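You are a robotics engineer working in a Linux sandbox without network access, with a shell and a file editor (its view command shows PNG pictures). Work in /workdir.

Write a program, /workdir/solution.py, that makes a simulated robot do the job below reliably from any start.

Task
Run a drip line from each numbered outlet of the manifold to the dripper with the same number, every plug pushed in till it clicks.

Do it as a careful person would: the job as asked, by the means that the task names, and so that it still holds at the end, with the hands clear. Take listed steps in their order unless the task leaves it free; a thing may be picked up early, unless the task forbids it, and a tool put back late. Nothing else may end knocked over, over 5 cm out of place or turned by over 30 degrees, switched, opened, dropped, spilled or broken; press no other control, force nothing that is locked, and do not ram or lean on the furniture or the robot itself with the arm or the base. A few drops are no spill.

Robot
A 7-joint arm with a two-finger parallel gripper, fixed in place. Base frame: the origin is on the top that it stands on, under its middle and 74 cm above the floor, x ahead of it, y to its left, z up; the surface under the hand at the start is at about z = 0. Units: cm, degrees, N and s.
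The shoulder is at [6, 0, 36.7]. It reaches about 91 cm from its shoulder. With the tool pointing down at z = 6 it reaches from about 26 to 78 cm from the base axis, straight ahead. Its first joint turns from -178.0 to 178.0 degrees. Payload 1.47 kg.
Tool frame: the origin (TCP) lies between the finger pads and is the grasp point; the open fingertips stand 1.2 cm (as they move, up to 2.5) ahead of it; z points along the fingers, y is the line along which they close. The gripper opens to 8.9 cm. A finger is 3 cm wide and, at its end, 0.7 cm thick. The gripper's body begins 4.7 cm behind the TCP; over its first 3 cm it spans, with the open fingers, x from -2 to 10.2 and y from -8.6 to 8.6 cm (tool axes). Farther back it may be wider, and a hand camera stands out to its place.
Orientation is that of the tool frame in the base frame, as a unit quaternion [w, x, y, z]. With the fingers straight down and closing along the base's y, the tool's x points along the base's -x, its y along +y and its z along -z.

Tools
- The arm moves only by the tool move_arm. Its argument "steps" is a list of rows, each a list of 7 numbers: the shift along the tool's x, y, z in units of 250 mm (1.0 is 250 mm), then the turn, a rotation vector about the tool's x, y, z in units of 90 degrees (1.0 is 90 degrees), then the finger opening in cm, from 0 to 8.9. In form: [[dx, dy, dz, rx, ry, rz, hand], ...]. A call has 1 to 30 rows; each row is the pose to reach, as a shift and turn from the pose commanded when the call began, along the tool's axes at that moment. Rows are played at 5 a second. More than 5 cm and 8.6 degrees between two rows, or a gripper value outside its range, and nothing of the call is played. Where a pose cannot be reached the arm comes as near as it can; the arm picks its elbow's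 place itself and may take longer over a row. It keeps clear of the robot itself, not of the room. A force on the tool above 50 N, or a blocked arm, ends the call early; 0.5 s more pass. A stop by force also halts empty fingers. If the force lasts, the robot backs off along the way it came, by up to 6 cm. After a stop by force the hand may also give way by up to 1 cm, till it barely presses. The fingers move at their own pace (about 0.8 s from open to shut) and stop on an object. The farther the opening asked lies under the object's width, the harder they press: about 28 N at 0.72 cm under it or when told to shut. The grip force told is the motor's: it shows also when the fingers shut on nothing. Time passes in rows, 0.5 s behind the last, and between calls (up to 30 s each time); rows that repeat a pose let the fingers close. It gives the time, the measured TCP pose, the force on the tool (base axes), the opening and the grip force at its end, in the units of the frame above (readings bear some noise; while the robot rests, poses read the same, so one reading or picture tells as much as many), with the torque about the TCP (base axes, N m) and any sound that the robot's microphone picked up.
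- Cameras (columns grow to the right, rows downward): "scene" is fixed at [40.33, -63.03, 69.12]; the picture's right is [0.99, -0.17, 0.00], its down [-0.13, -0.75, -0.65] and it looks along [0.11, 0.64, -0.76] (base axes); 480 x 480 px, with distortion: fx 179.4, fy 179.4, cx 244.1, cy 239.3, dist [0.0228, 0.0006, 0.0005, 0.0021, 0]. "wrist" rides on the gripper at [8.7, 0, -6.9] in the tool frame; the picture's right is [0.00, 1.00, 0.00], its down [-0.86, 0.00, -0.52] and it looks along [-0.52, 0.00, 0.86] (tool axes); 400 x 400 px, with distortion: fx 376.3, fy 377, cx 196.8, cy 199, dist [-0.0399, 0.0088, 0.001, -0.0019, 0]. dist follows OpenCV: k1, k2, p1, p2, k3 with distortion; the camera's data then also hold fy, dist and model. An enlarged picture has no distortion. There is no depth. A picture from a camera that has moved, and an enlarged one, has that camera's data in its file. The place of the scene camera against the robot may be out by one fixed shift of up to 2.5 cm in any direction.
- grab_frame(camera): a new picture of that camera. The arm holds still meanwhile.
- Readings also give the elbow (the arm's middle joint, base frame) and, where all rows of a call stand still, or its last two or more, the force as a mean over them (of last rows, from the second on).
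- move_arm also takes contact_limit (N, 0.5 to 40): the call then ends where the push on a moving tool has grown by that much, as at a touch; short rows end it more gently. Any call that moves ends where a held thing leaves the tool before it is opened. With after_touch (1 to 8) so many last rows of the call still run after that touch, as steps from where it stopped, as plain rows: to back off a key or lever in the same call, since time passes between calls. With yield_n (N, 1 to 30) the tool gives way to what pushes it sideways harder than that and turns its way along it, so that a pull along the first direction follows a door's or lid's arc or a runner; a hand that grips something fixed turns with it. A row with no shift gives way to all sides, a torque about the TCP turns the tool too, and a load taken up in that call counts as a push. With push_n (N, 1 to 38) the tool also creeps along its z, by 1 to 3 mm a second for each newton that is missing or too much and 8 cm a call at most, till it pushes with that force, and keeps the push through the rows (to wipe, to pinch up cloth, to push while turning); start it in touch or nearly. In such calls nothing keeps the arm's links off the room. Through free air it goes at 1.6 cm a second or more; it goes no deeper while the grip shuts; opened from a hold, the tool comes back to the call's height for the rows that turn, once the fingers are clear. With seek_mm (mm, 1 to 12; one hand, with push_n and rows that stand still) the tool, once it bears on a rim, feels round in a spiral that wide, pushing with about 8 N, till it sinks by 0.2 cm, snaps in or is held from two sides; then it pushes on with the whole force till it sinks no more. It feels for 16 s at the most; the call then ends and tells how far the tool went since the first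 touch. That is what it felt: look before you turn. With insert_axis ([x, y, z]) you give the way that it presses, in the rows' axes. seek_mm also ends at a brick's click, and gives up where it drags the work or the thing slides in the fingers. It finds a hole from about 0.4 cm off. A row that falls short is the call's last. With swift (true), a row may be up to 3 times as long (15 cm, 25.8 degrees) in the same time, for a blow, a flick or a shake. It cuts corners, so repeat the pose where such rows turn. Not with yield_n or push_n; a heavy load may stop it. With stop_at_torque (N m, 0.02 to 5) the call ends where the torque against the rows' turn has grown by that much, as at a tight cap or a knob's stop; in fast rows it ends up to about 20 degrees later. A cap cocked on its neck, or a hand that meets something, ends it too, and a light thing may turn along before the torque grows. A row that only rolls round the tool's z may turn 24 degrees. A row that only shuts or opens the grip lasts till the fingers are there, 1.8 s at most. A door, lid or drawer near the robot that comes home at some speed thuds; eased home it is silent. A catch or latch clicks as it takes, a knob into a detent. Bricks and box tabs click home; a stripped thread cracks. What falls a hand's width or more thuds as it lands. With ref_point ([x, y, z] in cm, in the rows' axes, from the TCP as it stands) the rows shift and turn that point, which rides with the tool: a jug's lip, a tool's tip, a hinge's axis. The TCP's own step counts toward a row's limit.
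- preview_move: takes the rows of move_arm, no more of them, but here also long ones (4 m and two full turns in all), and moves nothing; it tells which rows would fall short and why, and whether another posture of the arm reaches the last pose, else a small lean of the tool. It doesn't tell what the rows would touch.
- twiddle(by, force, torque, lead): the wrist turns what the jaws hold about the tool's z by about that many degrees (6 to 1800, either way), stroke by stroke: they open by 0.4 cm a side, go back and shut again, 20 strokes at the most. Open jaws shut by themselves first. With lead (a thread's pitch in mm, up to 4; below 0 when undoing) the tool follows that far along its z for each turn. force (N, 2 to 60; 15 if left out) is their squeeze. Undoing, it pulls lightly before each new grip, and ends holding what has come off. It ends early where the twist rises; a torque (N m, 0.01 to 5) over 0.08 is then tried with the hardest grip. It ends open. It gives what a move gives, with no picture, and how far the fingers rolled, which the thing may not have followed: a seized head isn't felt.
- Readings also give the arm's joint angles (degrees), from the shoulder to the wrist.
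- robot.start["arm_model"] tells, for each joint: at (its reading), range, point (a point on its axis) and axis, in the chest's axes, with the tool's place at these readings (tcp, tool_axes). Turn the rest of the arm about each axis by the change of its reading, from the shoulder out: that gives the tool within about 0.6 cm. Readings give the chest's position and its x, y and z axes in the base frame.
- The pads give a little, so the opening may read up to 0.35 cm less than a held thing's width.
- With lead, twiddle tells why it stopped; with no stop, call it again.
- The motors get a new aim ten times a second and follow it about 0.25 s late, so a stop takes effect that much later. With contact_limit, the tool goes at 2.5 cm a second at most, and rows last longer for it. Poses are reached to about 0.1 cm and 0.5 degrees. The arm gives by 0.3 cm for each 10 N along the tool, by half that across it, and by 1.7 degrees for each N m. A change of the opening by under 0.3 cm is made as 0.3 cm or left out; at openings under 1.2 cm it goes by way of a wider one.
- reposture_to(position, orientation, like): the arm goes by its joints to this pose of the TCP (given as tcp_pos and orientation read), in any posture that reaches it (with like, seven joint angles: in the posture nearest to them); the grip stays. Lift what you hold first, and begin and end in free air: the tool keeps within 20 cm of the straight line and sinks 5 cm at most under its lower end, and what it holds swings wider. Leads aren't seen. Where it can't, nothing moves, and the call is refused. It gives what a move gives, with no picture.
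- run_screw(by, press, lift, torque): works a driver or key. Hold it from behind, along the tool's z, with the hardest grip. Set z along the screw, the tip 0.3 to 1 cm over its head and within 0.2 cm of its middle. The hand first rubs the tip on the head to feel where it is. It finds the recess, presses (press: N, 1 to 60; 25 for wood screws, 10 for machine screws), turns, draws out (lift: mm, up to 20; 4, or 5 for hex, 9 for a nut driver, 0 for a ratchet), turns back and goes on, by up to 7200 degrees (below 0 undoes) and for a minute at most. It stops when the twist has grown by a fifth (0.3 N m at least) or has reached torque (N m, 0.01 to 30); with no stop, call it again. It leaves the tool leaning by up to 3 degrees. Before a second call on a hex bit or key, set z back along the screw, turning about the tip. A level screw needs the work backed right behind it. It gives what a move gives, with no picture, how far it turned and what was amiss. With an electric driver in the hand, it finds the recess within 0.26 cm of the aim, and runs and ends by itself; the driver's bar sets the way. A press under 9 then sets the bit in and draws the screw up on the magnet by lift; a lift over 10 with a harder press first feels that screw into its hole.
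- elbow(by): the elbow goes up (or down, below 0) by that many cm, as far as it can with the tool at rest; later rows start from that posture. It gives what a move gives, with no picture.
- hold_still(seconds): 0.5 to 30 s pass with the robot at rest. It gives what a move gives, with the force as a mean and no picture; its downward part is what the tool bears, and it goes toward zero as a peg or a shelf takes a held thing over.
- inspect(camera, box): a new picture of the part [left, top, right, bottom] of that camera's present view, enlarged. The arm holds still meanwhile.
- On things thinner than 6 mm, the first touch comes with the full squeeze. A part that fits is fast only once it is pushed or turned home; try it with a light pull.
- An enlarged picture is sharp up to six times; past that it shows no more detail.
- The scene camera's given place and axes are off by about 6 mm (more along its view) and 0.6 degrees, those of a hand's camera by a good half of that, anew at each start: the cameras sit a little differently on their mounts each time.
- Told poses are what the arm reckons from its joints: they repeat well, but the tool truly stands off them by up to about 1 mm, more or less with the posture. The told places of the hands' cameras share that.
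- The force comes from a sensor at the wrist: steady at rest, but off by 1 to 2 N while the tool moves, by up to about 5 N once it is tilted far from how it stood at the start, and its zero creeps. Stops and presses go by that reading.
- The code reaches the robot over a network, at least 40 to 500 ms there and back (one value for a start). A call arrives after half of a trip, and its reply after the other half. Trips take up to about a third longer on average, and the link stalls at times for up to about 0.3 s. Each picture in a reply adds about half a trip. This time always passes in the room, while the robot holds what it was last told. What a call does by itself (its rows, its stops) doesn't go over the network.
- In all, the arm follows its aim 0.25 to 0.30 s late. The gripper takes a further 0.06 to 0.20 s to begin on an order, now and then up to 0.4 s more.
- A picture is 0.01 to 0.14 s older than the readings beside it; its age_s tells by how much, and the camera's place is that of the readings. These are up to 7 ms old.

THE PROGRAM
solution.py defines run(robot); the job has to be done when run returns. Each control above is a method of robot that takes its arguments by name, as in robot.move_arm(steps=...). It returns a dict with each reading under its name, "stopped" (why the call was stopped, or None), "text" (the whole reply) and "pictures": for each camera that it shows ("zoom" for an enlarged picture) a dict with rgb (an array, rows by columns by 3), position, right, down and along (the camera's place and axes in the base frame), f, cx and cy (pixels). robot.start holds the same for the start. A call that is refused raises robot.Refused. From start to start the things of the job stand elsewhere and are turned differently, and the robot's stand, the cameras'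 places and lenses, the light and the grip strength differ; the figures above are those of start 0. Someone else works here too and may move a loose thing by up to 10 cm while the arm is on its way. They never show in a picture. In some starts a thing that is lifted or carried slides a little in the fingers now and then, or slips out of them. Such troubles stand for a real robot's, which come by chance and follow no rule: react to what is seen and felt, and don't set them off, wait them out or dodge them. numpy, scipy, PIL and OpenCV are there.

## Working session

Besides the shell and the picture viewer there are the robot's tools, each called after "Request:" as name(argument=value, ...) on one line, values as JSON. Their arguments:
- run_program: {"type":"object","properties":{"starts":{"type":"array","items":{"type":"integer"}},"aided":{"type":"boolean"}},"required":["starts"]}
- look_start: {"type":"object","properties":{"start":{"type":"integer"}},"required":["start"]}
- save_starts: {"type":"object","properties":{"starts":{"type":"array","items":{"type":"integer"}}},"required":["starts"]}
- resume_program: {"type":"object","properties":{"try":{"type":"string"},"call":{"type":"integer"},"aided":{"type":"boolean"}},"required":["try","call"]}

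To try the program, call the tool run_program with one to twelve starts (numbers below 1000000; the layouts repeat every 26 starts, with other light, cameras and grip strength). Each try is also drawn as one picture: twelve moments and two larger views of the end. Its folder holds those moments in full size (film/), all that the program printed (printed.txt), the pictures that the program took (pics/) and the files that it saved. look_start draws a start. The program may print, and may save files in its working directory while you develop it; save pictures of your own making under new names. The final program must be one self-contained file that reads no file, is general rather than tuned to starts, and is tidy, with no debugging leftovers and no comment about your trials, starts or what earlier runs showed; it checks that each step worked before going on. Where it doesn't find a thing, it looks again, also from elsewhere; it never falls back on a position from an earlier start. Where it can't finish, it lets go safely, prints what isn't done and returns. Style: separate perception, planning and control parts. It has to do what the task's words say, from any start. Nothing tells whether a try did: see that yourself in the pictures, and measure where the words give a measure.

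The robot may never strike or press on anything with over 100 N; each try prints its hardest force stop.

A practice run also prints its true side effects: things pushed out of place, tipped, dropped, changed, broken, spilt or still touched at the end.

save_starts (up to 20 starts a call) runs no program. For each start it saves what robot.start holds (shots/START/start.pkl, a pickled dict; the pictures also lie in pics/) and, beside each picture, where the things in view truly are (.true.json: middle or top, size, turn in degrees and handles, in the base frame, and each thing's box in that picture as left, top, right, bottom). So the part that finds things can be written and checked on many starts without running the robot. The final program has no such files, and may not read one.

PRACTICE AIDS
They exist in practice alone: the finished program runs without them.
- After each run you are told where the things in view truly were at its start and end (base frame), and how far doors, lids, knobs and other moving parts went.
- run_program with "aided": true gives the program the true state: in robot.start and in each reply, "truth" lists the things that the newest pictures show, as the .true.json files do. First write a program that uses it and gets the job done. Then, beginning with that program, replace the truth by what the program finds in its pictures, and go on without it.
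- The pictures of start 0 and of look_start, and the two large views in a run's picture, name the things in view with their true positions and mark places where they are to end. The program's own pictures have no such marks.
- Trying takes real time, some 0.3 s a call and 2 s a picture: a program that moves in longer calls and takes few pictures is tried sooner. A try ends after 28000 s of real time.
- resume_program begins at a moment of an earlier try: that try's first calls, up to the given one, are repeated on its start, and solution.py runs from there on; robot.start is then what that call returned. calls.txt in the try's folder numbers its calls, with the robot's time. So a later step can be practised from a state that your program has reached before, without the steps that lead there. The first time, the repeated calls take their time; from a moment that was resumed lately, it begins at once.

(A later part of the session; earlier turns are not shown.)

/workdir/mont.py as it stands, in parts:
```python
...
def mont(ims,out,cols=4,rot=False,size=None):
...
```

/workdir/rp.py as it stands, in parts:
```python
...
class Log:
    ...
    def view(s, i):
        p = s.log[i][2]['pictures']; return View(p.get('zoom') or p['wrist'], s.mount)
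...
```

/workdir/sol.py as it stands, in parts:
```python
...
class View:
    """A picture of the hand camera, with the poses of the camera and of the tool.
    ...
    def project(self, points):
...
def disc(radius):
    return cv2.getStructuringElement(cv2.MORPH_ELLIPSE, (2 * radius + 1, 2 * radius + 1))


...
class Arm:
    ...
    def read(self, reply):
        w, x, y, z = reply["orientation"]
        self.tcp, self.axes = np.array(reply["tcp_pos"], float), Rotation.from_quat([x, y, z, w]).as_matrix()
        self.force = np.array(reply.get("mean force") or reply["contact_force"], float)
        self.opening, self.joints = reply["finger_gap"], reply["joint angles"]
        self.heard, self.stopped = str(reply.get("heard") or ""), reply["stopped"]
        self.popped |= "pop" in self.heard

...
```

```bash
cd /workdir && cat src/c_table.py src/d_trace.py; cat rp.py rs.py so.sh ed.py exp_hang.py mont.py
```

```text
# ======================================================================================
# Perception: plugs and lines on the table
# ======================================================================================

def disc(radius):
    return cv2.getStructuringElement(cv2.MORPH_ELLIPSE, (2 * radius + 1, 2 * radius + 1))


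class TableMap:
    """The table from above, as shares of green plug and of black tube in each cell.

    All views must have been taken from one place. Things are mapped to where they appear on a
    level plane at the height of a lying plug.
    """

    def __init__(self, views, low, high, step):
        self.low, self.step, self.eye = np.array(low, float), step, views[0].origin
        x, y = (np.arange(low[k], high[k], step) for k in (0, 1))
        grid = np.stack(np.broadcast_arrays(x[:, None], y[None, :], PLUG_RADIUS), -1)
        margins = np.array([view.margin(grid) for view in views])
        shares = np.array([self.shares(view.sample(grid)) for view in views])
        best = np.take_along_axis(shares, margins.argmax(0)[None, None], 0)[0]
        self.green, self.tube, self.open = (best * (margins.max(0) > 0)).astype(np.float32)

    def shares(self, rgb):
        """Plug, tube and bare top, each from 0 to 1, judged against the top's own colour nearby."""
        rgb = cv2.GaussianBlur(rgb, (0, 0), 0.7)
        top = cv2.morphologyEx(cv2.GaussianBlur(rgb[..., 0], (0, 0), 0.2 / self.step), cv2.MORPH_CLOSE, disc(round(1.6 / self.step)))
        top = np.maximum(cv2.GaussianBlur(top, (0, 0), 0.3 / self.step), 1.0)
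        bright = rgb[..., 0] >= np.percentile(rgb[..., 0], 60)
        red, green, _ = np.median(rgb[bright], axis=0)
        hue = (rgb[..., 1] / green - rgb[..., 0] / red) * red / np.maximum(top, 0.6 * red)
        plug = np.clip((hue - 0.1) / 0.25, 0, 1) * (rgb[..., 1] > 1.15 * rgb[..., 2])
        dark = 1 - rgb[..., 0] / top + 2 * np.minimum(hue, 0)
        tube = np.clip((dark - 0.3) / 0.35, 0, 1) * (1 - plug)
        return plug, tube, np.clip((top / red - 0.45) / 0.2, 0, 1)

    def cell(self, points):
        """(column, row) of level points."""
        return ((np.asarray(points)[..., :2] - self.low) / self.step)[..., ::-1]

    def point(self, cell):
        return self.low + np.asarray(cell)[..., ::-1] * self.step

    def at(self, layer, points):
        """A layer's values at level points; zero off the map."""
        cells = np.rint(self.cell(points)).astype(int)
        inside = (cells >= 0).all(-1) & (cells < layer.shape[::-1]).all(-1)
        cells = np.where(inside[..., None], cells, 0)
        return layer[cells[..., 1], cells[..., 0]] * inside

    def erase(self, layer, corners):
        cv2.fillConvexPoly(layer, np.rint(self.cell(np.array(corners))).astype(np.int32), 0)

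    def appears(self, point):
        """Where a raised point shows on the map."""
        return (self.eye + (point - self.eye) * (self.eye[2] - PLUG_RADIUS) / (self.eye[2] - point[2]))[:2]


@dataclass(eq=False)
class Plug:
    """A plug as it shows on a TableMap; yaw points from its tip to its tail."""
    middle: np.ndarray
    yaw: float
    cover: float = 1.0      # the share of its outline that is green
    misfit: float = 0.0     # cm² by which the green cells differ from that outline
    socket: Socket = None   # where it sits, if it isn't loose

    def along(self, distance):
        return self.middle + distance * heading(self.yaw)[:2]


def plug_outline(along, across, soft):
    """1 inside a plug, 0 outside, for points given along and across its axis."""
    half_width = np.interp(along, *zip(*PLUG_PROFILE))
    depth = np.minimum(half_width - np.abs(across), PLUG_LENGTH / 2 - np.abs(along))
    return np.clip(0.5 + depth / soft, 0, 1)


def plug_frame(points, middle, yaw):
    offset = points - middle
    return offset @ heading(yaw)[:2], offset @ heading(yaw + 90)[:2]


def match_plug(green, tube, step):
    """Cell, yaw and score of the best plug, with its tube behind it, in two windows of a map."""
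    reach = round(3.6 / step)
    points = np.stack(np.mgrid[-reach:reach + 1, -reach:reach + 1], -1) * step
    best = (None, 0.0, -1.0)
    for yaw in range(-180, 180, 10):
        along, across = plug_frame(points, 0.0, yaw)
        body = plug_outline(along, across, 0.25)
        rim = cv2.dilate(body, disc(round(0.35 / step))) - body
        stub = (np.abs(across) < 0.25) * ((along > 2.5) & (along < 3.5))
        score = cv2.filter2D(green, -1, (body - 0.35 * rim) / body.sum(), borderType=cv2.BORDER_CONSTANT)
        score += cv2.filter2D(tube, -1, 0.2 * stub / stub.sum(), borderType=cv2.BORDER_CONSTANT)
        _, top, _, cell = cv2.minMaxLoc(score)
        if top > best[2]:
            best = (np.array(cell), float(yaw), top)
    return best


def refine_plug(table, green, middle, yaw):
    """The plug whose outline fits the green cells round a rough pose best."""
    span = np.arange(-3.0, 3.01, table.step)
    points = table.point(np.rint(table.cell(middle + np.stack(np.meshgrid(span, span), -1).reshape(-1, 2))))
    along, across = plug_frame(points, middle, yaw)
    points = points[(np.abs(along) < 2.9) & (np.abs(across) < 1.0)]
    seen, hidden = table.at(green, points), table.at(table.tube, points)

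    def misfit(pose):
        model = plug_outline(*plug_frame(points, pose[:2], pose[2]), 0.3)
        return (model - seen) * np.where(model > seen, 1 - 0.6 * hidden, 1.0)

    fit = least_squares(misfit, np.r_[middle, yaw], x_scale=[1, 1, 30], diff_step=1e-4, max_nfev=15)
    model = plug_outline(*plug_frame(points, fit.x[:2], fit.x[2]), 0.3)
    return Plug(fit.x[:2], wrap(fit.x[2]), float(model @ seen / max(model.sum(), 1e-6)), 2 * fit.cost * table.step ** 2)


def erase_plug(table, layer, plug, half_width=0.85):
    corners = [plug.along(along) + across * heading(plug.yaw + 90)[:2]
               for along, across in ((-2.6, -0.4), (-1.5, -half_width), (2.5, -half_width),
                                     (2.5, half_width), (-1.5, half_width), (-2.6, 0.4))]
    table.erase(layer, corners)


def erase_labels(table, layer, sockets):
    for socket in sockets:
        side = np.cross(UP, socket.normal)
        table.erase(layer, [table.appears(socket.hole + across * side + up * UP)
                            for across, up in ((-2, 1.0), (2, 1.0), (2, 6.0), (-2, 6.0))])


def find_seated_plug(table, green, socket):
    """The plug in a socket as it shows on the map, or None if it is gone."""
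    middle, tail = (table.appears(socket.out(SEATED_DEPTH + along)) for along in (0.0, PLUG_LENGTH / 2))
    yaw = yaw_of(tail - middle)
    rough = tail - PLUG_LENGTH / 2 * heading(yaw)[:2]
    plug = refine_plug(table, green, rough, yaw)
    if plug.cover < 0.55 or np.linalg.norm(plug.middle - rough) > 1.3 or abs(wrap(plug.yaw - yaw)) > 25:
        return None
    plug.socket = socket
    return plug


def find_plugs(table, green):
    """Loose plugs in a green layer of the map; the layer is used up."""
    plugs = []
    patches = cv2.dilate((green > 0.5).astype(np.uint8), disc(round(0.5 / table.step)))
    boxes = cv2.connectedComponentsWithStats(patches)[2]
    pad = round(1.5 / table.step)
    for left, top, width, height, _ in boxes[1:]:
        corner = np.maximum([left - pad, top - pad], 0)
        window = np.s_[corner[1]:top + height + pad, corner[0]:left + width + pad]
        for _ in range(6):
            if green[window].sum() * table.step ** 2 < 1.5:
                break
            cell, yaw, score = match_plug(green[window], table.tube[window], table.step)
            if score < 0.4:
                break
            plug = refine_plug(table, green, table.point(cell + corner), yaw)
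            erase_plug(table, green, plug)
            if plug.cover > 0.4:
                plugs.append(plug)
    return plugs


@dataclass(eq=False)
class Line:
    """A way that a tube may take on the map, from the tail of one plug to that of another."""
    ends: tuple
    path: np.ndarray
    cost: float

    def other(self, plug):
        return self.ends[1] if plug is self.ends[0] else self.ends[0]

    def path_from(self, plug):
        return self.path if plug is self.ends[0] else self.path[::-1]


TRACE_STEP = 0.75
TRACE_TURNS = np.arange(-36.0, 36.1, 6.0)


def miss_layer(table):
    """The cost of a tube passing each cell: none on a tube, a little where it could be hidden."""
    tube = cv2.GaussianBlur(table.tube, (0, 0), 0.17 / table.step)
    hidden = np.maximum(cv2.dilate(table.green, disc(1)), 1 - table.open)
    return np.minimum(np.clip(1.5 * (0.85 - tube), 0, None), 1.3 - 1.05 * hidden).astype(np.float32)


def follow_tube(table, miss, plug, length):
    """Beam search along the tube behind a plug. For each step: places, yaws, costs and parents."""
    side = heading(plug.yaw + 90)[:2]
    places = np.repeat(plug.along(PLUG_LENGTH / 2) + np.array([[-0.15], [0.0], [0.15]]) * side, 3, axis=0)
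    yaws, bends, costs = plug.yaw + np.tile([-6.0, 0.0, 6.0], 3), np.zeros(9), np.zeros(9)
    steps = [(places, yaws, costs, None)]
    for _ in range(round(length / TRACE_STEP)):
        parents = np.repeat(np.arange(len(costs)), len(TRACE_TURNS))
        turns = np.tile(TRACE_TURNS, len(costs))
        yaws = yaws[parents] + turns
        stride = TRACE_STEP * np.stack([np.cos(np.radians(yaws)), np.sin(np.radians(yaws))], -1)
        missed = sum(1.3 - table.at(1.3 - miss, places[parents] + share * stride) for share in (0.5, 1.0)) / 2
        costs = costs[parents] + missed + (turns / 36) ** 2 + 0.5 * ((turns - bends[parents]) / 36) ** 2
        places = places[parents] + stride
        order = np.argsort(costs)
        order = order[costs[order] < costs[order[0]] + 7]
        bins = np.rint(np.c_[places[order] / 0.2, yaws[order] % 360 / 9]).astype(np.int64) @ [1 << 22, 1 << 8, 1]
        keep = order[np.sort(np.unique(bins, return_index=True)[1])][:1200]
        places, yaws, bends, costs = places[keep], yaws[keep], turns[keep], costs[keep]
        steps.append((places, yaws, costs, parents[keep]))
    return steps


def find_loose_plugs(table, green, miss):
    """The plugs in a green layer, each the way round that fits best and has a tube at its tail."""
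    found, plugs = find_plugs(table, green.copy()), []
    for plug in found:
        own = green.copy()
        for other in found:
            if other is not plug:
                erase_plug(table, own, other, PLUG_RADIUS)
        both = (plug, refine_plug(table, own, plug.along(0.5), plug.yaw + 180))
        plugs.append(min(both, key=lambda way: follow_tube(table, miss, way, 7.5)[-1][2].min() + 2 * way.misfit))
    return plugs


def path_to(steps, count, index):
    path = []
    for places, _, _, parents in steps[count::-1]:
        path.append(places[index])
        index = None if parents is None else parents[index]
    return np.array(path[::-1])


def apparent_length(table, a, b):
    """A tube that hangs from sockets is nearer to the camera and looks longer."""
    height = (TUBE_RADIUS, 1.3, 3.0)[(a.socket is not None) + (b.socket is not None)]
    return TUBE_LENGTH * (table.eye[2] - PLUG_RADIUS) / (table.eye[2] - height)


def lines_between(table, steps, a, b):
    """The cheapest ways, of about the right length, by which the search from a arrives at b."""
    tail, lines = b.along(PLUG_LENGTH / 2), []
    for count in range(len(steps) * 2 // 3, len(steps)):
        places, yaws, costs, _ = steps[count]
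        short, aside = plug_frame(places, tail, b.yaw)
        error = count * TRACE_STEP + short - apparent_length(table, a, b)
        total = costs + (aside / 0.35) ** 2 + (wrap(yaws - b.yaw - 180) / 30) ** 2 + np.minimum((error / 1.3) ** 2, 1.5 * np.abs(error))
        total[(np.abs(short - 0.2) > TRACE_STEP / 2) | (np.abs(aside) > 0.8)] = np.inf
        best = int(np.argmin(total))
        if np.isfinite(total[best]):
            lines.append(Line((a, b), path_to(steps, count, best), float(total[best])))
    distinct = []
    for line in sorted(lines, key=lambda item: item.cost):
        if all(cKDTree(other.path).query(line.path)[0].max() > 1.0 for other in distinct):
            distinct.append(line)
    return distinct[:2]


def trace_lines(table, searches, expected):
    """Which plugs belong together: ways to explain the tubes on the map, the best one first.

    Each is a (cost, lines) pair. expected holds pairs of sockets that were joined on purpose.
    """
    plugs = list(searches)
    options = [line for a in plugs for b in plugs if a is not b for line in lines_between(table, searches[a], a, b)]
    for line in options:
        line.cost -= 4.0 * ({end.socket for end in line.ends} in expected)
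    cells = np.argwhere((table.tube * table.open)[::2, ::2] > 0.8) * 2
    marks = table.point(cells[:, ::-1])
    dense = {line: np.concatenate([line.path, (line.path[1:] + line.path[:-1]) / 2]) for line in options}
    covers = {line: cKDTree(dense[line]).query(marks, distance_upper_bound=1)[0] < 0.42 for line in options}
    worth = 1.2 * (2 * table.step) ** 2
    solutions = []

    def extend(free, lines, cost, covered):
        if not free:
            solutions.append((cost - worth * covered.sum(), lines))
            return
        fitting = [line for line in options if free[0] in line.ends and line.other(free[0]) in free]
        for line in sorted(fitting, key=lambda item: item.cost)[:5]:
            rest = [plug for plug in free if plug not in line.ends]
            extend(rest, lines + [line], cost + line.cost, covered | covers[line])
        extend(free[1:], lines, cost + 4.0, covered)

    extend(plugs, [], 0.0, np.zeros(len(marks), bool))
    return sorted(solutions, key=lambda item: item[0])


@dataclass
class Scene:
    """What lies on the table: all plugs, and the ways to join them by lines, the best one first."""
    table: TableMap
    plugs: list
    readings: list
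    stubs: dict             # for each plug, the first stretch of its tube

    @property
    def lines(self):

    @property
    def strays(self):
        """Loose plugs whose tube couldn't be followed to its other end."""
        return [plug for plug in self.plugs if plug.socket is None and self.line_of(plug) is None]

    @property
    def loose_lines(self):
        """For each line that isn't seen to stick in a socket, the plugs that belong to it."""
        traced = [line.ends for line in self.lines if all(end.socket is None for end in line.ends)]
        return traced + [(plug,) for plug in self.strays]

    def plug_in(self, socket):
        return next((plug for plug in self.plugs if plug.socket is socket), None)

    def line_of(self, plug, lines=None):
        return next((line for line in (self.lines if lines is None else lines) if plug in line.ends), None)

    def mate(self, plug, lines=None):
        """The plug at the other end of this one's line, or None."""
        line = self.line_of(plug, lines)
        return line and line.other(plug)

    def certainty(self, plug):
        """How much worse the best reading is that gives this plug another mate."""
        best = self.mate(plug)
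        rivals = (cost - self.readings[0][0] for cost, lines in self.readings if self.mate(plug, lines) is not best)
        return next(rivals, np.inf) if best else 0.0

    def path(self, plug):
        """The tube behind a plug, as far as it was followed."""
        line = self.line_of(plug)
        return line.path_from(plug) if line else self.stubs[plug]

    def bend(self, plug):
        """1 if the line curves to the left from this plug's tail, -1 if to the right, else 0."""
        if self.line_of(plug):
            turn = np.sum(wrap(np.diff([yaw_of(step) for step in np.diff(self.path(plug), axis=0)])))
            return int(np.sign(turn)) if 40 < abs(turn) < 270 else 0
        offsets = [other.middle - plug.middle for other in self.strays if other is not plug]
        return int(np.sign(min(offsets, key=np.linalg.norm) @ heading(plug.yaw + 90)[:2])) if offsets else 0


def read_scene(views, sockets, pairs):
    """Map the strip of table in front of the sockets, find the plugs and follow the lines."""
    holes = np.array([socket.hole for socket in sockets])
    face = np.median(holes[:, 0])
    low, high = [face - 6, holes[:, 1].min() - STRIP_BEYOND], [face + STRIP_DEPTH + 12, holes[:, 1].max() + STRIP_BEYOND]
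    table = TableMap(views, low, high, 0.125)
    erase_labels(table, table.green, sockets)
    green, miss = table.green.copy(), miss_layer(table)
    seated = list(filter(None, (find_seated_plug(table, green, socket) for socket in sockets if socket.filled)))
    for plug in seated:
        erase_plug(table, green, plug, 1.0)
    green[round((STRIP_DEPTH + 7) / table.step):] = 0
    loose = sorted(find_loose_plugs(table, green, miss), key=lambda plug: plug.misfit - plug.cover)
    plugs = (seated + loose)[:len(sockets) + 2]
    searches = {plug: follow_tube(table, miss, plug, 1.22 * TUBE_LENGTH) for plug in plugs}
    stubs = {plug: path_to(steps, 18, np.argmin(steps[18][2])) for plug, steps in searches.items()}
    joined = [set(pair) for pair in pairs if all(socket.filled for socket in pair)]
    return Scene(table, plugs, trace_lines(table, searches, joined), stubs)


def read_spot(view, place, sockets):
    """A fine map of the table round a place."""
    table = TableMap([view], place[:2] - 6.0, place[:2] + 6.0, 0.08)
    erase_labels(table, table.green, sockets)
    return table


def find_again(table, plug):
    """The loose plug on a fine map that is where this one was seen, or None."""
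    near = [found for found in find_loose_plugs(table, table.green, miss_layer(table))
            if np.linalg.norm(found.middle - plug.middle) < 2.5 and abs(wrap(found.yaw - plug.yaw)) < 35]
    return min(near, key=lambda found: np.linalg.norm(found.middle - plug.middle), default=None)
import pickle, sys, numpy as np, cv2
import sol
from sol import *
from mont import mont
np.set_printoptions(precision=2, suppress=True, linewidth=200)
class Log:
    def __init__(s, d):
        s.d = d; s.log = pickle.load(open(f'runs/{d}/log.pkl', 'rb'))
        import re
        T = open(f'runs/{d}/out.txt').read()
        m = re.findall(r'\[(\d+)\] mount_from_fingers \[(.*)\]', T)
        s.mount = np.array([float(x) for x in m[-1][1].split()]) if m else np.zeros(3)
        n = int(re.findall(r'\[(\d+)\] locate_sockets', T)[-1])
        pics = [r['pictures']['wrist'] for name, kw, r in s.log[1:n + 1] if name == 'grab_frame' and kw['camera'] == 'wrist']
        so = locate_sockets([l for p in pics for l in find_labels(View(p, s.mount))])
        s.pairs = pair_sockets(so); s.sockets = [k for p in s.pairs for k in p]
    def view(s, i):
        p = s.log[i][2]['pictures']; return View(p.get('zoom') or p['wrist'], s.mount)
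    def pics(s, upto, n):
        return [i for i in range(1, upto + 1) if s.log[i][0] in ('grab_frame', 'inspect') and s.log[i][1]['camera'] == 'wrist'][-n:]
    def truth(s, upto, n=3):
        out = {}
        for i in s.pics(upto, n):
            for t in s.log[i][2].get('truth', []):
                if 'plug' in t['name']: out[tuple(np.round(t['centre'], 0))] = t
        return list(out.values())
    def set_filled(s, upto):
        tr = s.truth(upto)
        for k in s.sockets:
            k.filled = k.clicked = any(np.linalg.norm(np.array(t['centre']) - k.out(1.1)) < 0.9 for t in tr)
    def scene(s, upto, n=3):
        s.set_filled(upto)
        s.views = [s.view(i) for i in s.pics(upto, n)]
        return read_scene(s.views, s.sockets, s.pairs)
def ortho(table, views):
    x = table.low[0] + np.arange(table.green.shape[0]) * table.step; y = table.low[1] + np.arange(table.green.shape[1]) * table.step
    grid = np.stack(np.broadcast_arrays(x[:, None], y[None, :], PLUG_RADIUS), -1)
    m = np.array([v.margin(grid) for v in views]); im = np.array([v.sample(grid) for v in views])
    return np.clip(np.take_along_axis(im, m.argmax(0)[None, ..., None], 0)[0] * (m.max(0) > 0)[..., None], 0, 255).astype(np.uint8).copy()
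def layers(table):
    return (np.clip(np.stack([1 - table.tube - table.green, 1 - table.tube, 1 - table.tube - table.green], -1), 0, 1) * (0.6 + 0.4 * table.open[..., None]) * 255).astype(np.uint8).copy()
def draw(table, im, plugs=(), lines=()):
    c = lambda p: tuple(np.rint(table.cell(p)).astype(int).tolist())
    cols = [(255, 0, 0), (0, 0, 255), (255, 0, 255), (255, 128, 0), (0, 200, 200), (128, 0, 255)]
    for l, col in zip(lines, cols): cv2.polylines(im, [np.rint(table.cell(l.path)).astype(np.int32)], False, col, 1)
    for p in plugs: cv2.line(im, c(p.along(-2.3)), c(p.along(2.3)), (255, 0, 0), 1); cv2.circle(im, c(p.along(2.3)), 2, (255, 0, 0), -1)
    return im
def show(L, sc, out=None):
    im = np.vstack([ortho(sc.table, L.views), draw(sc.table, layers(sc.table), sc.plugs, sc.lines)])
    if out: cv2.imwrite(out, im[..., ::-1])
    return im
if __name__ == '__main__':
    L = Log(sys.argv[1]); ims = []
    for a in sys.argv[2:]:
        sc = L.scene(int(a)); ims.append(show(L, sc))
        print(a, [(p.middle.round(1).tolist(), round(p.yaw), round(p.cover, 2), p.socket is not None) for p in sc.plugs], [round(l.cost, 1) for l in sc.lines])
    cv2.imwrite('v/sc.png', np.hstack(ims)[..., ::-1])
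from rp import *
ims=[]
for a in sys.argv[1:]:
    d,i=a.split(':'); L=Log(d); sc=L.scene(int(i)); im=show(L,sc)[:, 110:-110]; h=len(im)//2
    ims.append(np.hstack([im[:h-60],im[h:-60]]))
    print(a, [(p.middle.round(1).tolist(), round(p.yaw), round(p.cover, 2), int(p.socket is not None)) for p in sc.plugs], [(sc.plugs.index(l.ends[0]),sc.plugs.index(l.ends[1]),round(l.cost, 1)) for l in sc.lines])
w=min(i.shape[1] for i in ims)
cv2.imwrite('v/sc.png', np.vstack([i[:,:w] for i in ims])[..., ::-1])
#!/bin/bash
# compact view of out.txt
sed -e 's/array(//g; s/np.float64(//g; s/)//g; s/  */ /g; s/stopped in row/row/; s/the force on the tool changed.*as as/F/; s/: the force on the tool chang[a-z ]*/ /' runs/$1/out.txt | grep -v "is done" | cut -c1-${2:-150}
def sub(path, old, new):
    path = 'src/' + path
    s = open(path).read(); assert s.count(old) == 1, (path, old[:60], s.count(old)); open(path, 'w').write(s.replace(old, new))
def between(path, start, end, new):
    path = 'src/' + path
    s = open(path).read(); a = s.index(start); b = len(s) if end is None else s.index(end, a)
    open(path, 'w').write(s[:a] + new + s[b:])

def side_of(line, plug):
    path = line.path_from(plug)
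    d = np.diff(path, axis=0)
    return -np.sign(np.sum(wrap(np.diff(np.degrees(np.arctan2(d[:, 1], d[:, 0])))))) * -1

def run_plain(robot):
    job = Job(robot); job.find_sockets(); arm, hand = job.arm, job.hand
    ys = np.array([s.hole[1] for s in job.sockets]); way = 1 if abs(ys.max()) < abs(ys.min()) else -1
    end = ys.max() if way > 0 else ys.min()
    def snap(tag):
        r = robot.grab_frame(camera='scene')
        pl = sorted([t for t in r['truth'] if 'plug' in t['name']], key=lambda t: np.linalg.norm(np.array(t['centre'])[:2] - arm.tcp[:2]) - 3 * t['centre'][2])
        print(tag, len(REC.log) - 1, 'tcp', arm.tcp, [(np.round(np.array(t['centre']) - [arm.tcp[0], arm.tcp[1], 0], 1).tolist(), t.get('yaw'), t.get('tilt')) for t in pl[:3]])
    for k in range(2):
        scene = job.look()
        opts = [(p, l) for l in scene.lines for p in l.ends if plug_grasp(scene.table, p, job.sockets) is not None and way * (p.middle[1] - end) < 0 and side_of(l, p) == (way if k == 0 else -way)]
        p, l = max(opts, key=lambda o: way * o[0].middle[1])
        side = side_of(l, p)
        print('plug', p.middle, p.yaw, 'mate', l.other(p).middle, 'side', side)
        table = job.look_closely(p.middle, p.yaw); plug = find_again(table, p); g = plug_grasp(table, plug, job.sockets)
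        hand.take_plug(g)
        for z in (12, 20, 28, 36, 42):
            arm.follow([(np.r_[arm.tcp[:2], z], arm.axes)], rest=2, stride=3); snap('lift')
        tgt = np.array([42.0, end + way * (6 + 16 * k)])
        arm.follow([(np.r_[tgt + [4, side * 16], 42], tool_axes(0))], rest=8, stride=3); snap('hang')
        r = robot.inspect(camera='scene', box=[150, 40, 390, 280] if way > 0 else [130, 100, 430, 400])
        for s, z in ((1, 32), (0.8, 24), (0.5, 16), (0.2, 9), (0, 3.1)):
            arm.follow([(np.r_[tgt + s * np.array([4, side * 16]), z], tool_axes(0))], rest=2, stride=2); snap('down')
        hand.clear(); snap('left')
    job.look()
import sys,cv2,glob,numpy as np
def mont(ims,out,cols=4,rot=False,size=None):
    ims=[i[::-1,::-1] if rot else i for i in ims]
    if size: ims=[cv2.resize(i,(size,size),interpolation=cv2.INTER_CUBIC) for i in ims]
    h=max(i.shape[0] for i in ims); w=max(i.shape[1] for i in ims)
    rows=(len(ims)+cols-1)//cols
    g=np.zeros((rows*h,cols*w,3),np.uint8)
    for k,i in enumerate(ims):
        g[k//cols*h:k//cols*h+i.shape[0],k%cols*w:k%cols*w+i.shape[1]]=i
    cv2.imwrite(out,g[...,::-1])
if __name__=='__main__':
    import argparse
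    p=argparse.ArgumentParser(); p.add_argument('files',nargs='+'); p.add_argument('-o',default='v/a.png'); p.add_argument('-c',type=int,default=4); p.add_argument('-r',action='store_true'); p.add_argument('-s',type=int)
    a=p.parse_args()
    ims=[]
    for f in a.files:
        i=np.ascontiguousarray(cv2.imread(f)[...,::-1])
        if a.r: i=np.ascontiguousarray(i[::-1,::-1])
        cv2.putText(i,f.split('/')[-1][:-4],(3,12),0,0.4,(255,0,255),1); ims.append(i)
    mont(ims,a.o,a.c,False,a.s)
```

```bash
cd /workdir && cat > t5.py <<'EOF'
from rp import *
items=[('018_start0',151),('018_start0',154),('018_start5',194),('018_start5',197),('018_start7',278),('018_start7',282)]
ims=[];ms=[]
for d,i in items:
    v=Log(d).view(i)
    red, green, blue = cv2.GaussianBlur(v.rgb, (0, 0), 1.2).transpose(2, 0, 1)
    mask = ((green > 1.4 * red + 5) & (green > 1.15 * blue)).astype(np.uint8)
    mask = cv2.morphologyEx(cv2.morphologyEx(mask, cv2.MORPH_OPEN, disc(2)), cv2.MORPH_CLOSE, np.ones((9, 1)))
    im=np.clip(v.rgb*1.5,0,255).astype(np.uint8).copy()
    h,w=mask.shape
    print(d,i,im.shape)
    crop=lambda a:a[h//2-40:,w//2-100:w//2+100]
    im2=im.copy(); im2[mask>0]=(im2[mask>0]*0.5+np.array([128,0,128])).astype(np.uint8)
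    ims.append(crop(im)); ms.append(crop(im2))
mont(ims+ms,'v/a.png',6,size=300)
EOF
python3 t5.py
```

```text
018_start0 151 (400, 400, 3)
018_start0 154 (400, 400, 3)
018_start5 194 (400, 400, 3)
018_start5 197 (400, 400, 3)
018_start7 278 (400, 400, 3)
018_start7 282 (400, 400, 3)
```

View /workdir/v/a.png

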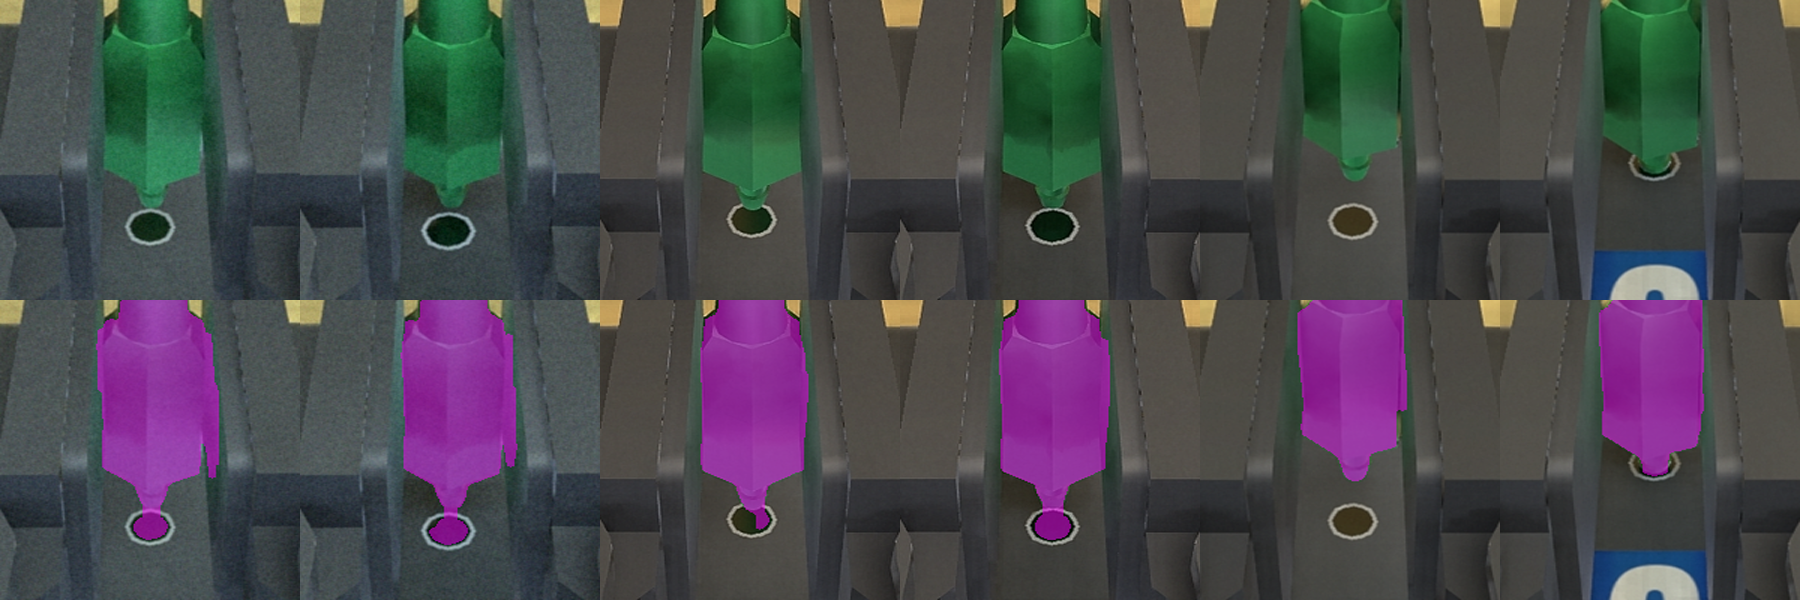

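```bash
cd /workdir && ./so.sh 018_start0 170 | awk '/\[14[0-9]\]|\[15[0-9]\]|\[16[0-9]\]|\[17[0-9]\]/' ; echo; ./so.sh 018_start5 170 | awk '/\[18[5-9]\]|\[19[0-9]\]|\[20[0-9]\]|\[21[0-9]\]/'; python3 t4.py
```

```text
 [144] read_scene ('t=324', 10, [2.2, 3.9, 4.4, 3.1], [8.6, 8.6, 8.6]
 [144] closing_moves (['in [ 43. -20.] -61 0', 'pinch [ 45. -23.] -61 14'], [11.4, 15.5]
 [146] find_again ([ 43.06, -19.69], -59, 0.91, [ 0. , -0.11]
 [149] take ([ 43.58, -20.55, 2.7 ], 2.3, 0.0, 'short', 0.0, 1.29
 [151] measure_hold ([-1.07, -0.02, 1.57], [-0.07, -0.02, -0.43], -6.0
 [151] find_hole ('white', [ 31.62, -10.45, 4.56], [ 0. , -0.07, 0. ]
 [154] tip_miss 0.08
 [167] seat_depth 1.72
 [169] heard thud [0.2, -0.4, -0.4]
 [170] REFUSED reposture_to it found no way there; nothing moved
 [172] holds_plug ('white', -10.448458291500694, False
 [178] read_scene ('t=386', 10, [4.7, 5.2, 9.0, 3.1, 3.2], [15.8, 15.8, 15.8]
 [178] closing_moves (['in [ 36. -23.] -25 0', 'pinch [ 48. -26.] -25 18'], [ 4.7, 11.9]

 [187] read_scene ('t=470', 9, [3.1, 2.8, 2.7, 2.7], [13.0, 13.0, 13.0]
 [187] closing_moves (['in [43. 47.] 55 3', 'pinch [49. 55.] 55 17'], [ 11.1, -16. ]
 [189] find_again ([42.67, 47.08], 56, 0.91, [0.12, 0.08]
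 [192] take ([43.23, 47.91, 2.7 ], 2.3, 1.17, 'short', 0.27, 1.2
 [194] measure_hold ([-1.04, 0.14, 1.67], [-0.04, 0.14, -0.6 ], -3.7
 [194] find_hole ('blue', [31.59, 34.97, 4.52], [ 0.02, 0.03, -0.03]
 [197] tip_miss 0.08
 [212] seat_depth 1.34
 [214] heard thud [-0.9, 0.2, -0.3]
 [216] holds_plug ('blue', 34.96565094516868, False
start0 151 est [-1.07 -0.02  1.57] -6.0 true [-1.24 -0.06  1.98] tilt 90 yaw 90.0 [167] seat_depth 1.72
start0 246 est [-1.08  0.    1.93] 0.3 true [-1.25 -0.04  2.15] tilt 90 yaw 89.0 [256] heard snap [10.2, -1.8, -1.7]
start0 327 est [-1.1   0.03  1.83] -4.3 true [-1.18 -0.04  1.84] tilt 95 yaw -90.0 [337] heard snap [11.0, 0.9, 1.7]
start0 357 est [-1.17  0.    1.82] -3.7 true [-1.26 -0.05  1.97] tilt 94 yaw -89.0 [367] heard snap [11.7, -0.2, -0.9]
start0 404 est [-1.29  0.02  1.75] -8.3 true [-1.29  0.02  1.76] tilt 98 yaw -94.0 [415] heard snap [11.9, 1.5, -2.7]
start1 158 est [-1.4  -0.02  2.29] 0.8 true [-1.12  0.02  1.93] tilt 87 yaw 90.0 [172] heard snap [7.3, 0.6, -2.5]
start1 164 est [-0.93 -0.02  1.86] 2.7 true [-1.12 -0.    1.99] tilt 87 yaw 89.0 [172] heard snap [7.3, 0.6, -2.5]
start1 305 est [-1.07 -0.    1.77] 8.4 true [-1.3   0.01  1.9 ] tilt 82 yaw 90.0 [315] heard snap [12.5, -0.4, -3.1]
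start1 528 est [-1.07  0.01  1.9 ] -1.9 true [-1.34  0.01  2.08] tilt 92 yaw 90.0 [538] heard snap [11.5, -0.2, -4.0]
start14 314 est [-0.95  0.02  2.44] -0.4 true [-0.83  0.12  2.46] tilt 90 yaw 90.0 Setback: the plug doesn't sit well in the fin
start14 349 est [-1.06  0.    1.83] 6.3 true [-1.06  0.08  1.91] tilt 84 yaw 88.0 [363] heard snap [26.3, 1.2, -3.3]
start14 383 est [-1.12  0.02  1.82] -4.8 true [-1.05  0.14  1.88] tilt 95 yaw 90.0 [393] heard snap [9.9, 1.3, -1.7]
start4 269 est [-1.   -0.01  2.45] 0.0 true [-0.96  0.06  2.39] tilt 89 yaw 90.0 Setback: the plug doesn't sit well in the fin
start4 432 est [-0.99 -0.    1.84] 8.1 true [-1.06  0.06  1.85] tilt 82 yaw 90.0 [447] heard snap [24.5, 1.2, -3.3]
start4 465 est [-1.02  0.01  1.88] 5.5 true [-1.07  0.13  1.92] tilt 85 yaw 91.0 [476] heard snap [16.4, -1.6, -1.2]
start5 165 est [-0.99  0.01  1.94] -2.8 true [-1.19 -0.    2.06] tilt 93 yaw 90.0 [176] heard snap [12.8, 0.4, -1.1]
start5 194 est [-1.04  0.14  1.67] -3.7 true [-1.34  0.01  2.02] tilt 90 yaw 90.0 [212] seat_depth 1.34
start5 425 est [-1.04 -0.01  1.86] -4.9 true [-1.2  -0.    1.84] tilt 95 yaw -91.0 [435] heard snap [11.6, 1.2, -3.1]
start7 161 est [-0.95  0.02  2.04] 0.2 true [-1.15 -0.03  2.2 ] tilt 90 yaw 90.0 [171] heard snap [12.0, 1.0, -1.7]
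start7 278 est [-0.97  0.05  2.36] -0.1 true [-1.09  0.03  2.39] tilt 90 yaw 90.0 [301] seat_depth 1.57
154 [33.8, -10.4, 4.1] 86 89.0
167 [33.9, -10.4, 4.7] 93 73.0
197 [33.8, 35.0, 4.1] 88 91.0
212 [33.9, 35.1, 4.7] 92 114.0
282 [33.6, 3.0, 4.5] 89 90.0
301 [33.1, 2.9, 4.6] 88 88.0
```

```bash
cd /workdir && ls runs | grep -E "^01[5-8]" | tr '\n' ' '; cat > t6.py <<'EOF'
# collect all between-finger pictures
from rp import *
import re, glob
out=[]
for d in sorted(glob.glob('runs/01[5-8]_start*')):
    d=d[5:]
    try: log=pickle.load(open(f'runs/{d}/log.pkl','rb'))
    except Exception: continue
    T=open(f'runs/{d}/out.txt').read()
    m = re.findall(r'\[(\d+)\] mount_from_fingers \[(.*)\]', T)
    mount = np.array([float(x) for x in m[-1][1].split()]) if m else np.zeros(3)
    for m in re.finditer(r'\[(\d+)\] (measure_hold|tip_miss|seat_depth) (.*)',T):
        i=int(m[1]); r=log[i][2]
        if 'zoom' not in r.get('pictures',{}): continue
        v=View(r['pictures']['zoom'],mount)
        tr=[t for t in r.get('truth',[]) if 'plug' in t['name']]
        t=min(tr,key=lambda t:np.linalg.norm(np.array(t['centre'])-v.tcp)) if tr else None
        out.append((d,i,m[2],m[3],r['pictures']['zoom'],mount,t))
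pickle.dump(out,open('v/close.pkl','wb')); print(len(out))
EOF
python3 t6.py; ls -la v/close.pkl
```

```text
015_start1 015_start14 015_start4 015_start9 016_start0 016_start1 016_start14 016_start2 016_start4 016_start5 016_start7 016_start9 017_start1 017_start2 017_start3 018_start0 018_start1 018_start14 018_start4 018_start5 018_start7 472
-rw-r--r-- 1 agent agent 225883509 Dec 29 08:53 v/close.pkl
```

```bash
cd /workdir && cat > t7.py <<'EOF'
from rp import *
D=pickle.load(open('v/close.pkl','rb'))
def tips(v,share):
    red, green, blue = cv2.GaussianBlur(v.rgb, (0, 0), 1.2).transpose(2, 0, 1)
    mask = (green > 1.4 * red + 5) & (green > 1.15 * blue)
    if share: mask &= green > share*np.percentile(green[mask],75)
    mask = cv2.morphologyEx(cv2.morphologyEx(mask.astype(np.uint8), cv2.MORPH_OPEN, disc(2)), cv2.MORPH_CLOSE, np.ones((9, 1)))
    return mask
import sol
rows=[];ims=[]
for d,i,kind,txt,pic,mount,t in D:
    if kind=='seat_depth' or t is None: continue
    v=View(pic,mount)
    c=v.project(np.array(t['centre']))
    res=[]
    for share in (0,0.35,0.45,0.55):
        m=tips(v,share); m[:,:max(0,int(c[0])-14)]=0; m[:,int(c[0])+14:]=0
        _,lab=cv2.connectedComponents(m)
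        k=lab[min(399,int(c[1])),int(c[0])]
        res.append(np.nonzero(lab==k)[0].max() if k else -1)
    if np.ptp(res)>2:
        print(d,i,kind,res)
        im=np.clip(v.rgb*1.6,0,255).astype(np.uint8).copy()
        for j,(r,col) in enumerate(zip(res,[(255,0,0),(255,255,0),(0,255,255),(255,0,255)])): cv2.line(im,(int(c[0])+20+6*j,r),(int(c[0])+25+6*j,r),col,1)
        ims.append(im[220:380,120:280])
print(len(ims))
mont(ims[:40],'v/a.png',8,size=200)
EOF
python3 t7.py
```

```text
015_start4 172 tip_miss [np.int64(313), np.int64(311), np.int64(310), np.int64(309)]
015_start9 38 measure_hold [np.int64(327), np.int64(327), np.int64(327), -1]
015_start9 54 measure_hold [np.int64(332), np.int64(332), np.int64(332), -1]
015_start9 59 tip_miss [np.int64(322), np.int64(320), np.int64(319), np.int64(319)]
015_start9 80 measure_hold [np.int64(326), np.int64(326), -1, -1]
015_start9 115 measure_hold [np.int64(321), np.int64(321), np.int64(321), -1]
015_start9 131 measure_hold [np.int64(325), np.int64(325), np.int64(325), -1]
015_start9 164 measure_hold [np.int64(321), np.int64(321), np.int64(321), -1]
015_start9 197 measure_hold [np.int64(324), np.int64(324), np.int64(324), -1]
015_start9 319 measure_hold [np.int64(337), np.int64(337), np.int64(337), -1]
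015_start9 324 tip_miss [np.int64(331), np.int64(330), np.int64(329), -1]
015_start9 351 tip_miss [np.int64(328), np.int64(326), np.int64(326), np.int64(325)]
016_start0 77 tip_miss [np.int64(306), np.int64(305), np.int64(303), np.int64(302)]
016_start0 166 tip_miss [np.int64(316), np.int64(316), np.int64(315), np.int64(313)]
016_start1 43 tip_miss [np.int64(331), np.int64(331), np.int64(329), np.int64(328)]
016_start1 67 measure_hold [np.int64(358), np.int64(358), np.int64(358), -1]
016_start1 71 tip_miss [np.int64(356), np.int64(353), np.int64(352), np.int64(352)]
016_start1 98 tip_miss [np.int64(330), np.int64(327), np.int64(326), np.int64(325)]
016_start1 305 tip_miss [np.int64(336), np.int64(334), np.int64(334), np.int64(333)]
016_start1 450 tip_miss [np.int64(324), np.int64(324), np.int64(322), np.int64(321)]
016_start14 199 tip_miss [np.int64(315), np.int64(313), np.int64(312), np.int64(312)]
016_start2 130 tip_miss [np.int64(308), np.int64(308), np.int64(306), np.int64(305)]
016_start4 155 tip_miss [np.int64(310), np.int64(308), np.int64(307), np.int64(305)]
016_start4 390 tip_miss [np.int64(315), np.int64(315), np.int64(313), np.int64(312)]
016_start5 44 tip_miss [np.int64(315), np.int64(312), np.int64(312), np.int64(311)]
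016_start5 275 tip_miss [np.int64(315), np.int64(313), np.int64(312), np.int64(311)]
016_start5 345 tip_miss [np.int64(321), np.int64(321), np.int64(319), np.int64(318)]
016_start7 102 tip_miss [np.int64(318), np.int64(318), np.int64(316), np.int64(315)]
016_start7 274 tip_miss [np.int64(324), np.int64(324), np.int64(322), np.int64(321)]
016_start7 302 tip_miss [np.int64(309), np.int64(307), np.int64(306), np.int64(305)]
016_start9 39 measure_hold [np.int64(334), np.int64(334), np.int64(334), -1]
016_start9 43 tip_miss [np.int64(331), np.int64(329), np.int64(328), -1]
016_start9 74 tip_miss [np.int64(324), np.int64(322), np.int64(321), np.int64(321)]
016_start9 144 tip_miss [np.int64(332), np.int64(330), np.int64(329), np.int64(329)]
016_start9 173 tip_miss [np.int64(328), np.int64(327), np.int64(326), np.int64(325)]
016_start9 197 measure_hold [np.int64(316), np.int64(316), np.int64(316), -1]
016_start9 201 tip_miss [np.int64(315), np.int64(313), np.int64(313), -1]
016_start9 241 tip_miss [np.int64(325), np.int64(322), np.int64(321), np.int64(321)]
016_start9 341 measure_hold [np.int64(334), np.int64(334), np.int64(334), -1]
016_start9 345 tip_miss [np.int64(333), np.int64(330), np.int64(330), -1]
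018_start0 125 tip_miss [np.int64(316), np.int64(315), np.int64(313), np.int64(312)]
018_start0 151 measure_hold [np.int64(351), np.int64(326), np.int64(326), np.int64(326)]
018_start0 154 tip_miss [np.int64(355), np.int64(326), np.int64(326), np.int64(326)]
018_start0 220 tip_miss [np.int64(319), np.int64(319), np.int64(317), np.int64(316)]
018_start0 251 tip_miss [np.int64(313), np.int64(313), np.int64(311), np.int64(310)]
018_start0 438 tip_miss [np.int64(319), np.int64(319), np.int64(317), np.int64(316)]
018_start1 136 tip_miss [np.int64(320), np.int64(320), np.int64(318), np.int64(317)]
018_start1 216 tip_miss [np.int64(333), np.int64(333), np.int64(331), np.int64(330)]
018_start14 415 tip_miss [np.int64(303), np.int64(303), np.int64(301), np.int64(300)]
018_start4 242 tip_miss [np.int64(316), np.int64(316), np.int64(314), np.int64(313)]
018_start4 562 tip_miss [np.int64(317), np.int64(315), np.int64(315), np.int64(314)]
018_start5 169 tip_miss [np.int64(322), np.int64(321), np.int64(320), np.int64(319)]
018_start5 194 measure_hold [np.int64(343), np.int64(343), np.int64(329), np.int64(328)]
018_start5 197 tip_miss [np.int64(351), np.int64(325), np.int64(325), np.int64(325)]
018_start5 264 tip_miss [np.int64(324), np.int64(321), np.int64(320), np.int64(320)]
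018_start5 458 tip_miss [np.int64(320), np.int64(318), np.int64(317), np.int64(317)]
018_start7 138 tip_miss [np.int64(315), np.int64(315), np.int64(313), np.int64(312)]
018_start7 346 tip_miss [np.int64(323), np.int64(323), np.int64(320), np.int64(320)]
58
```

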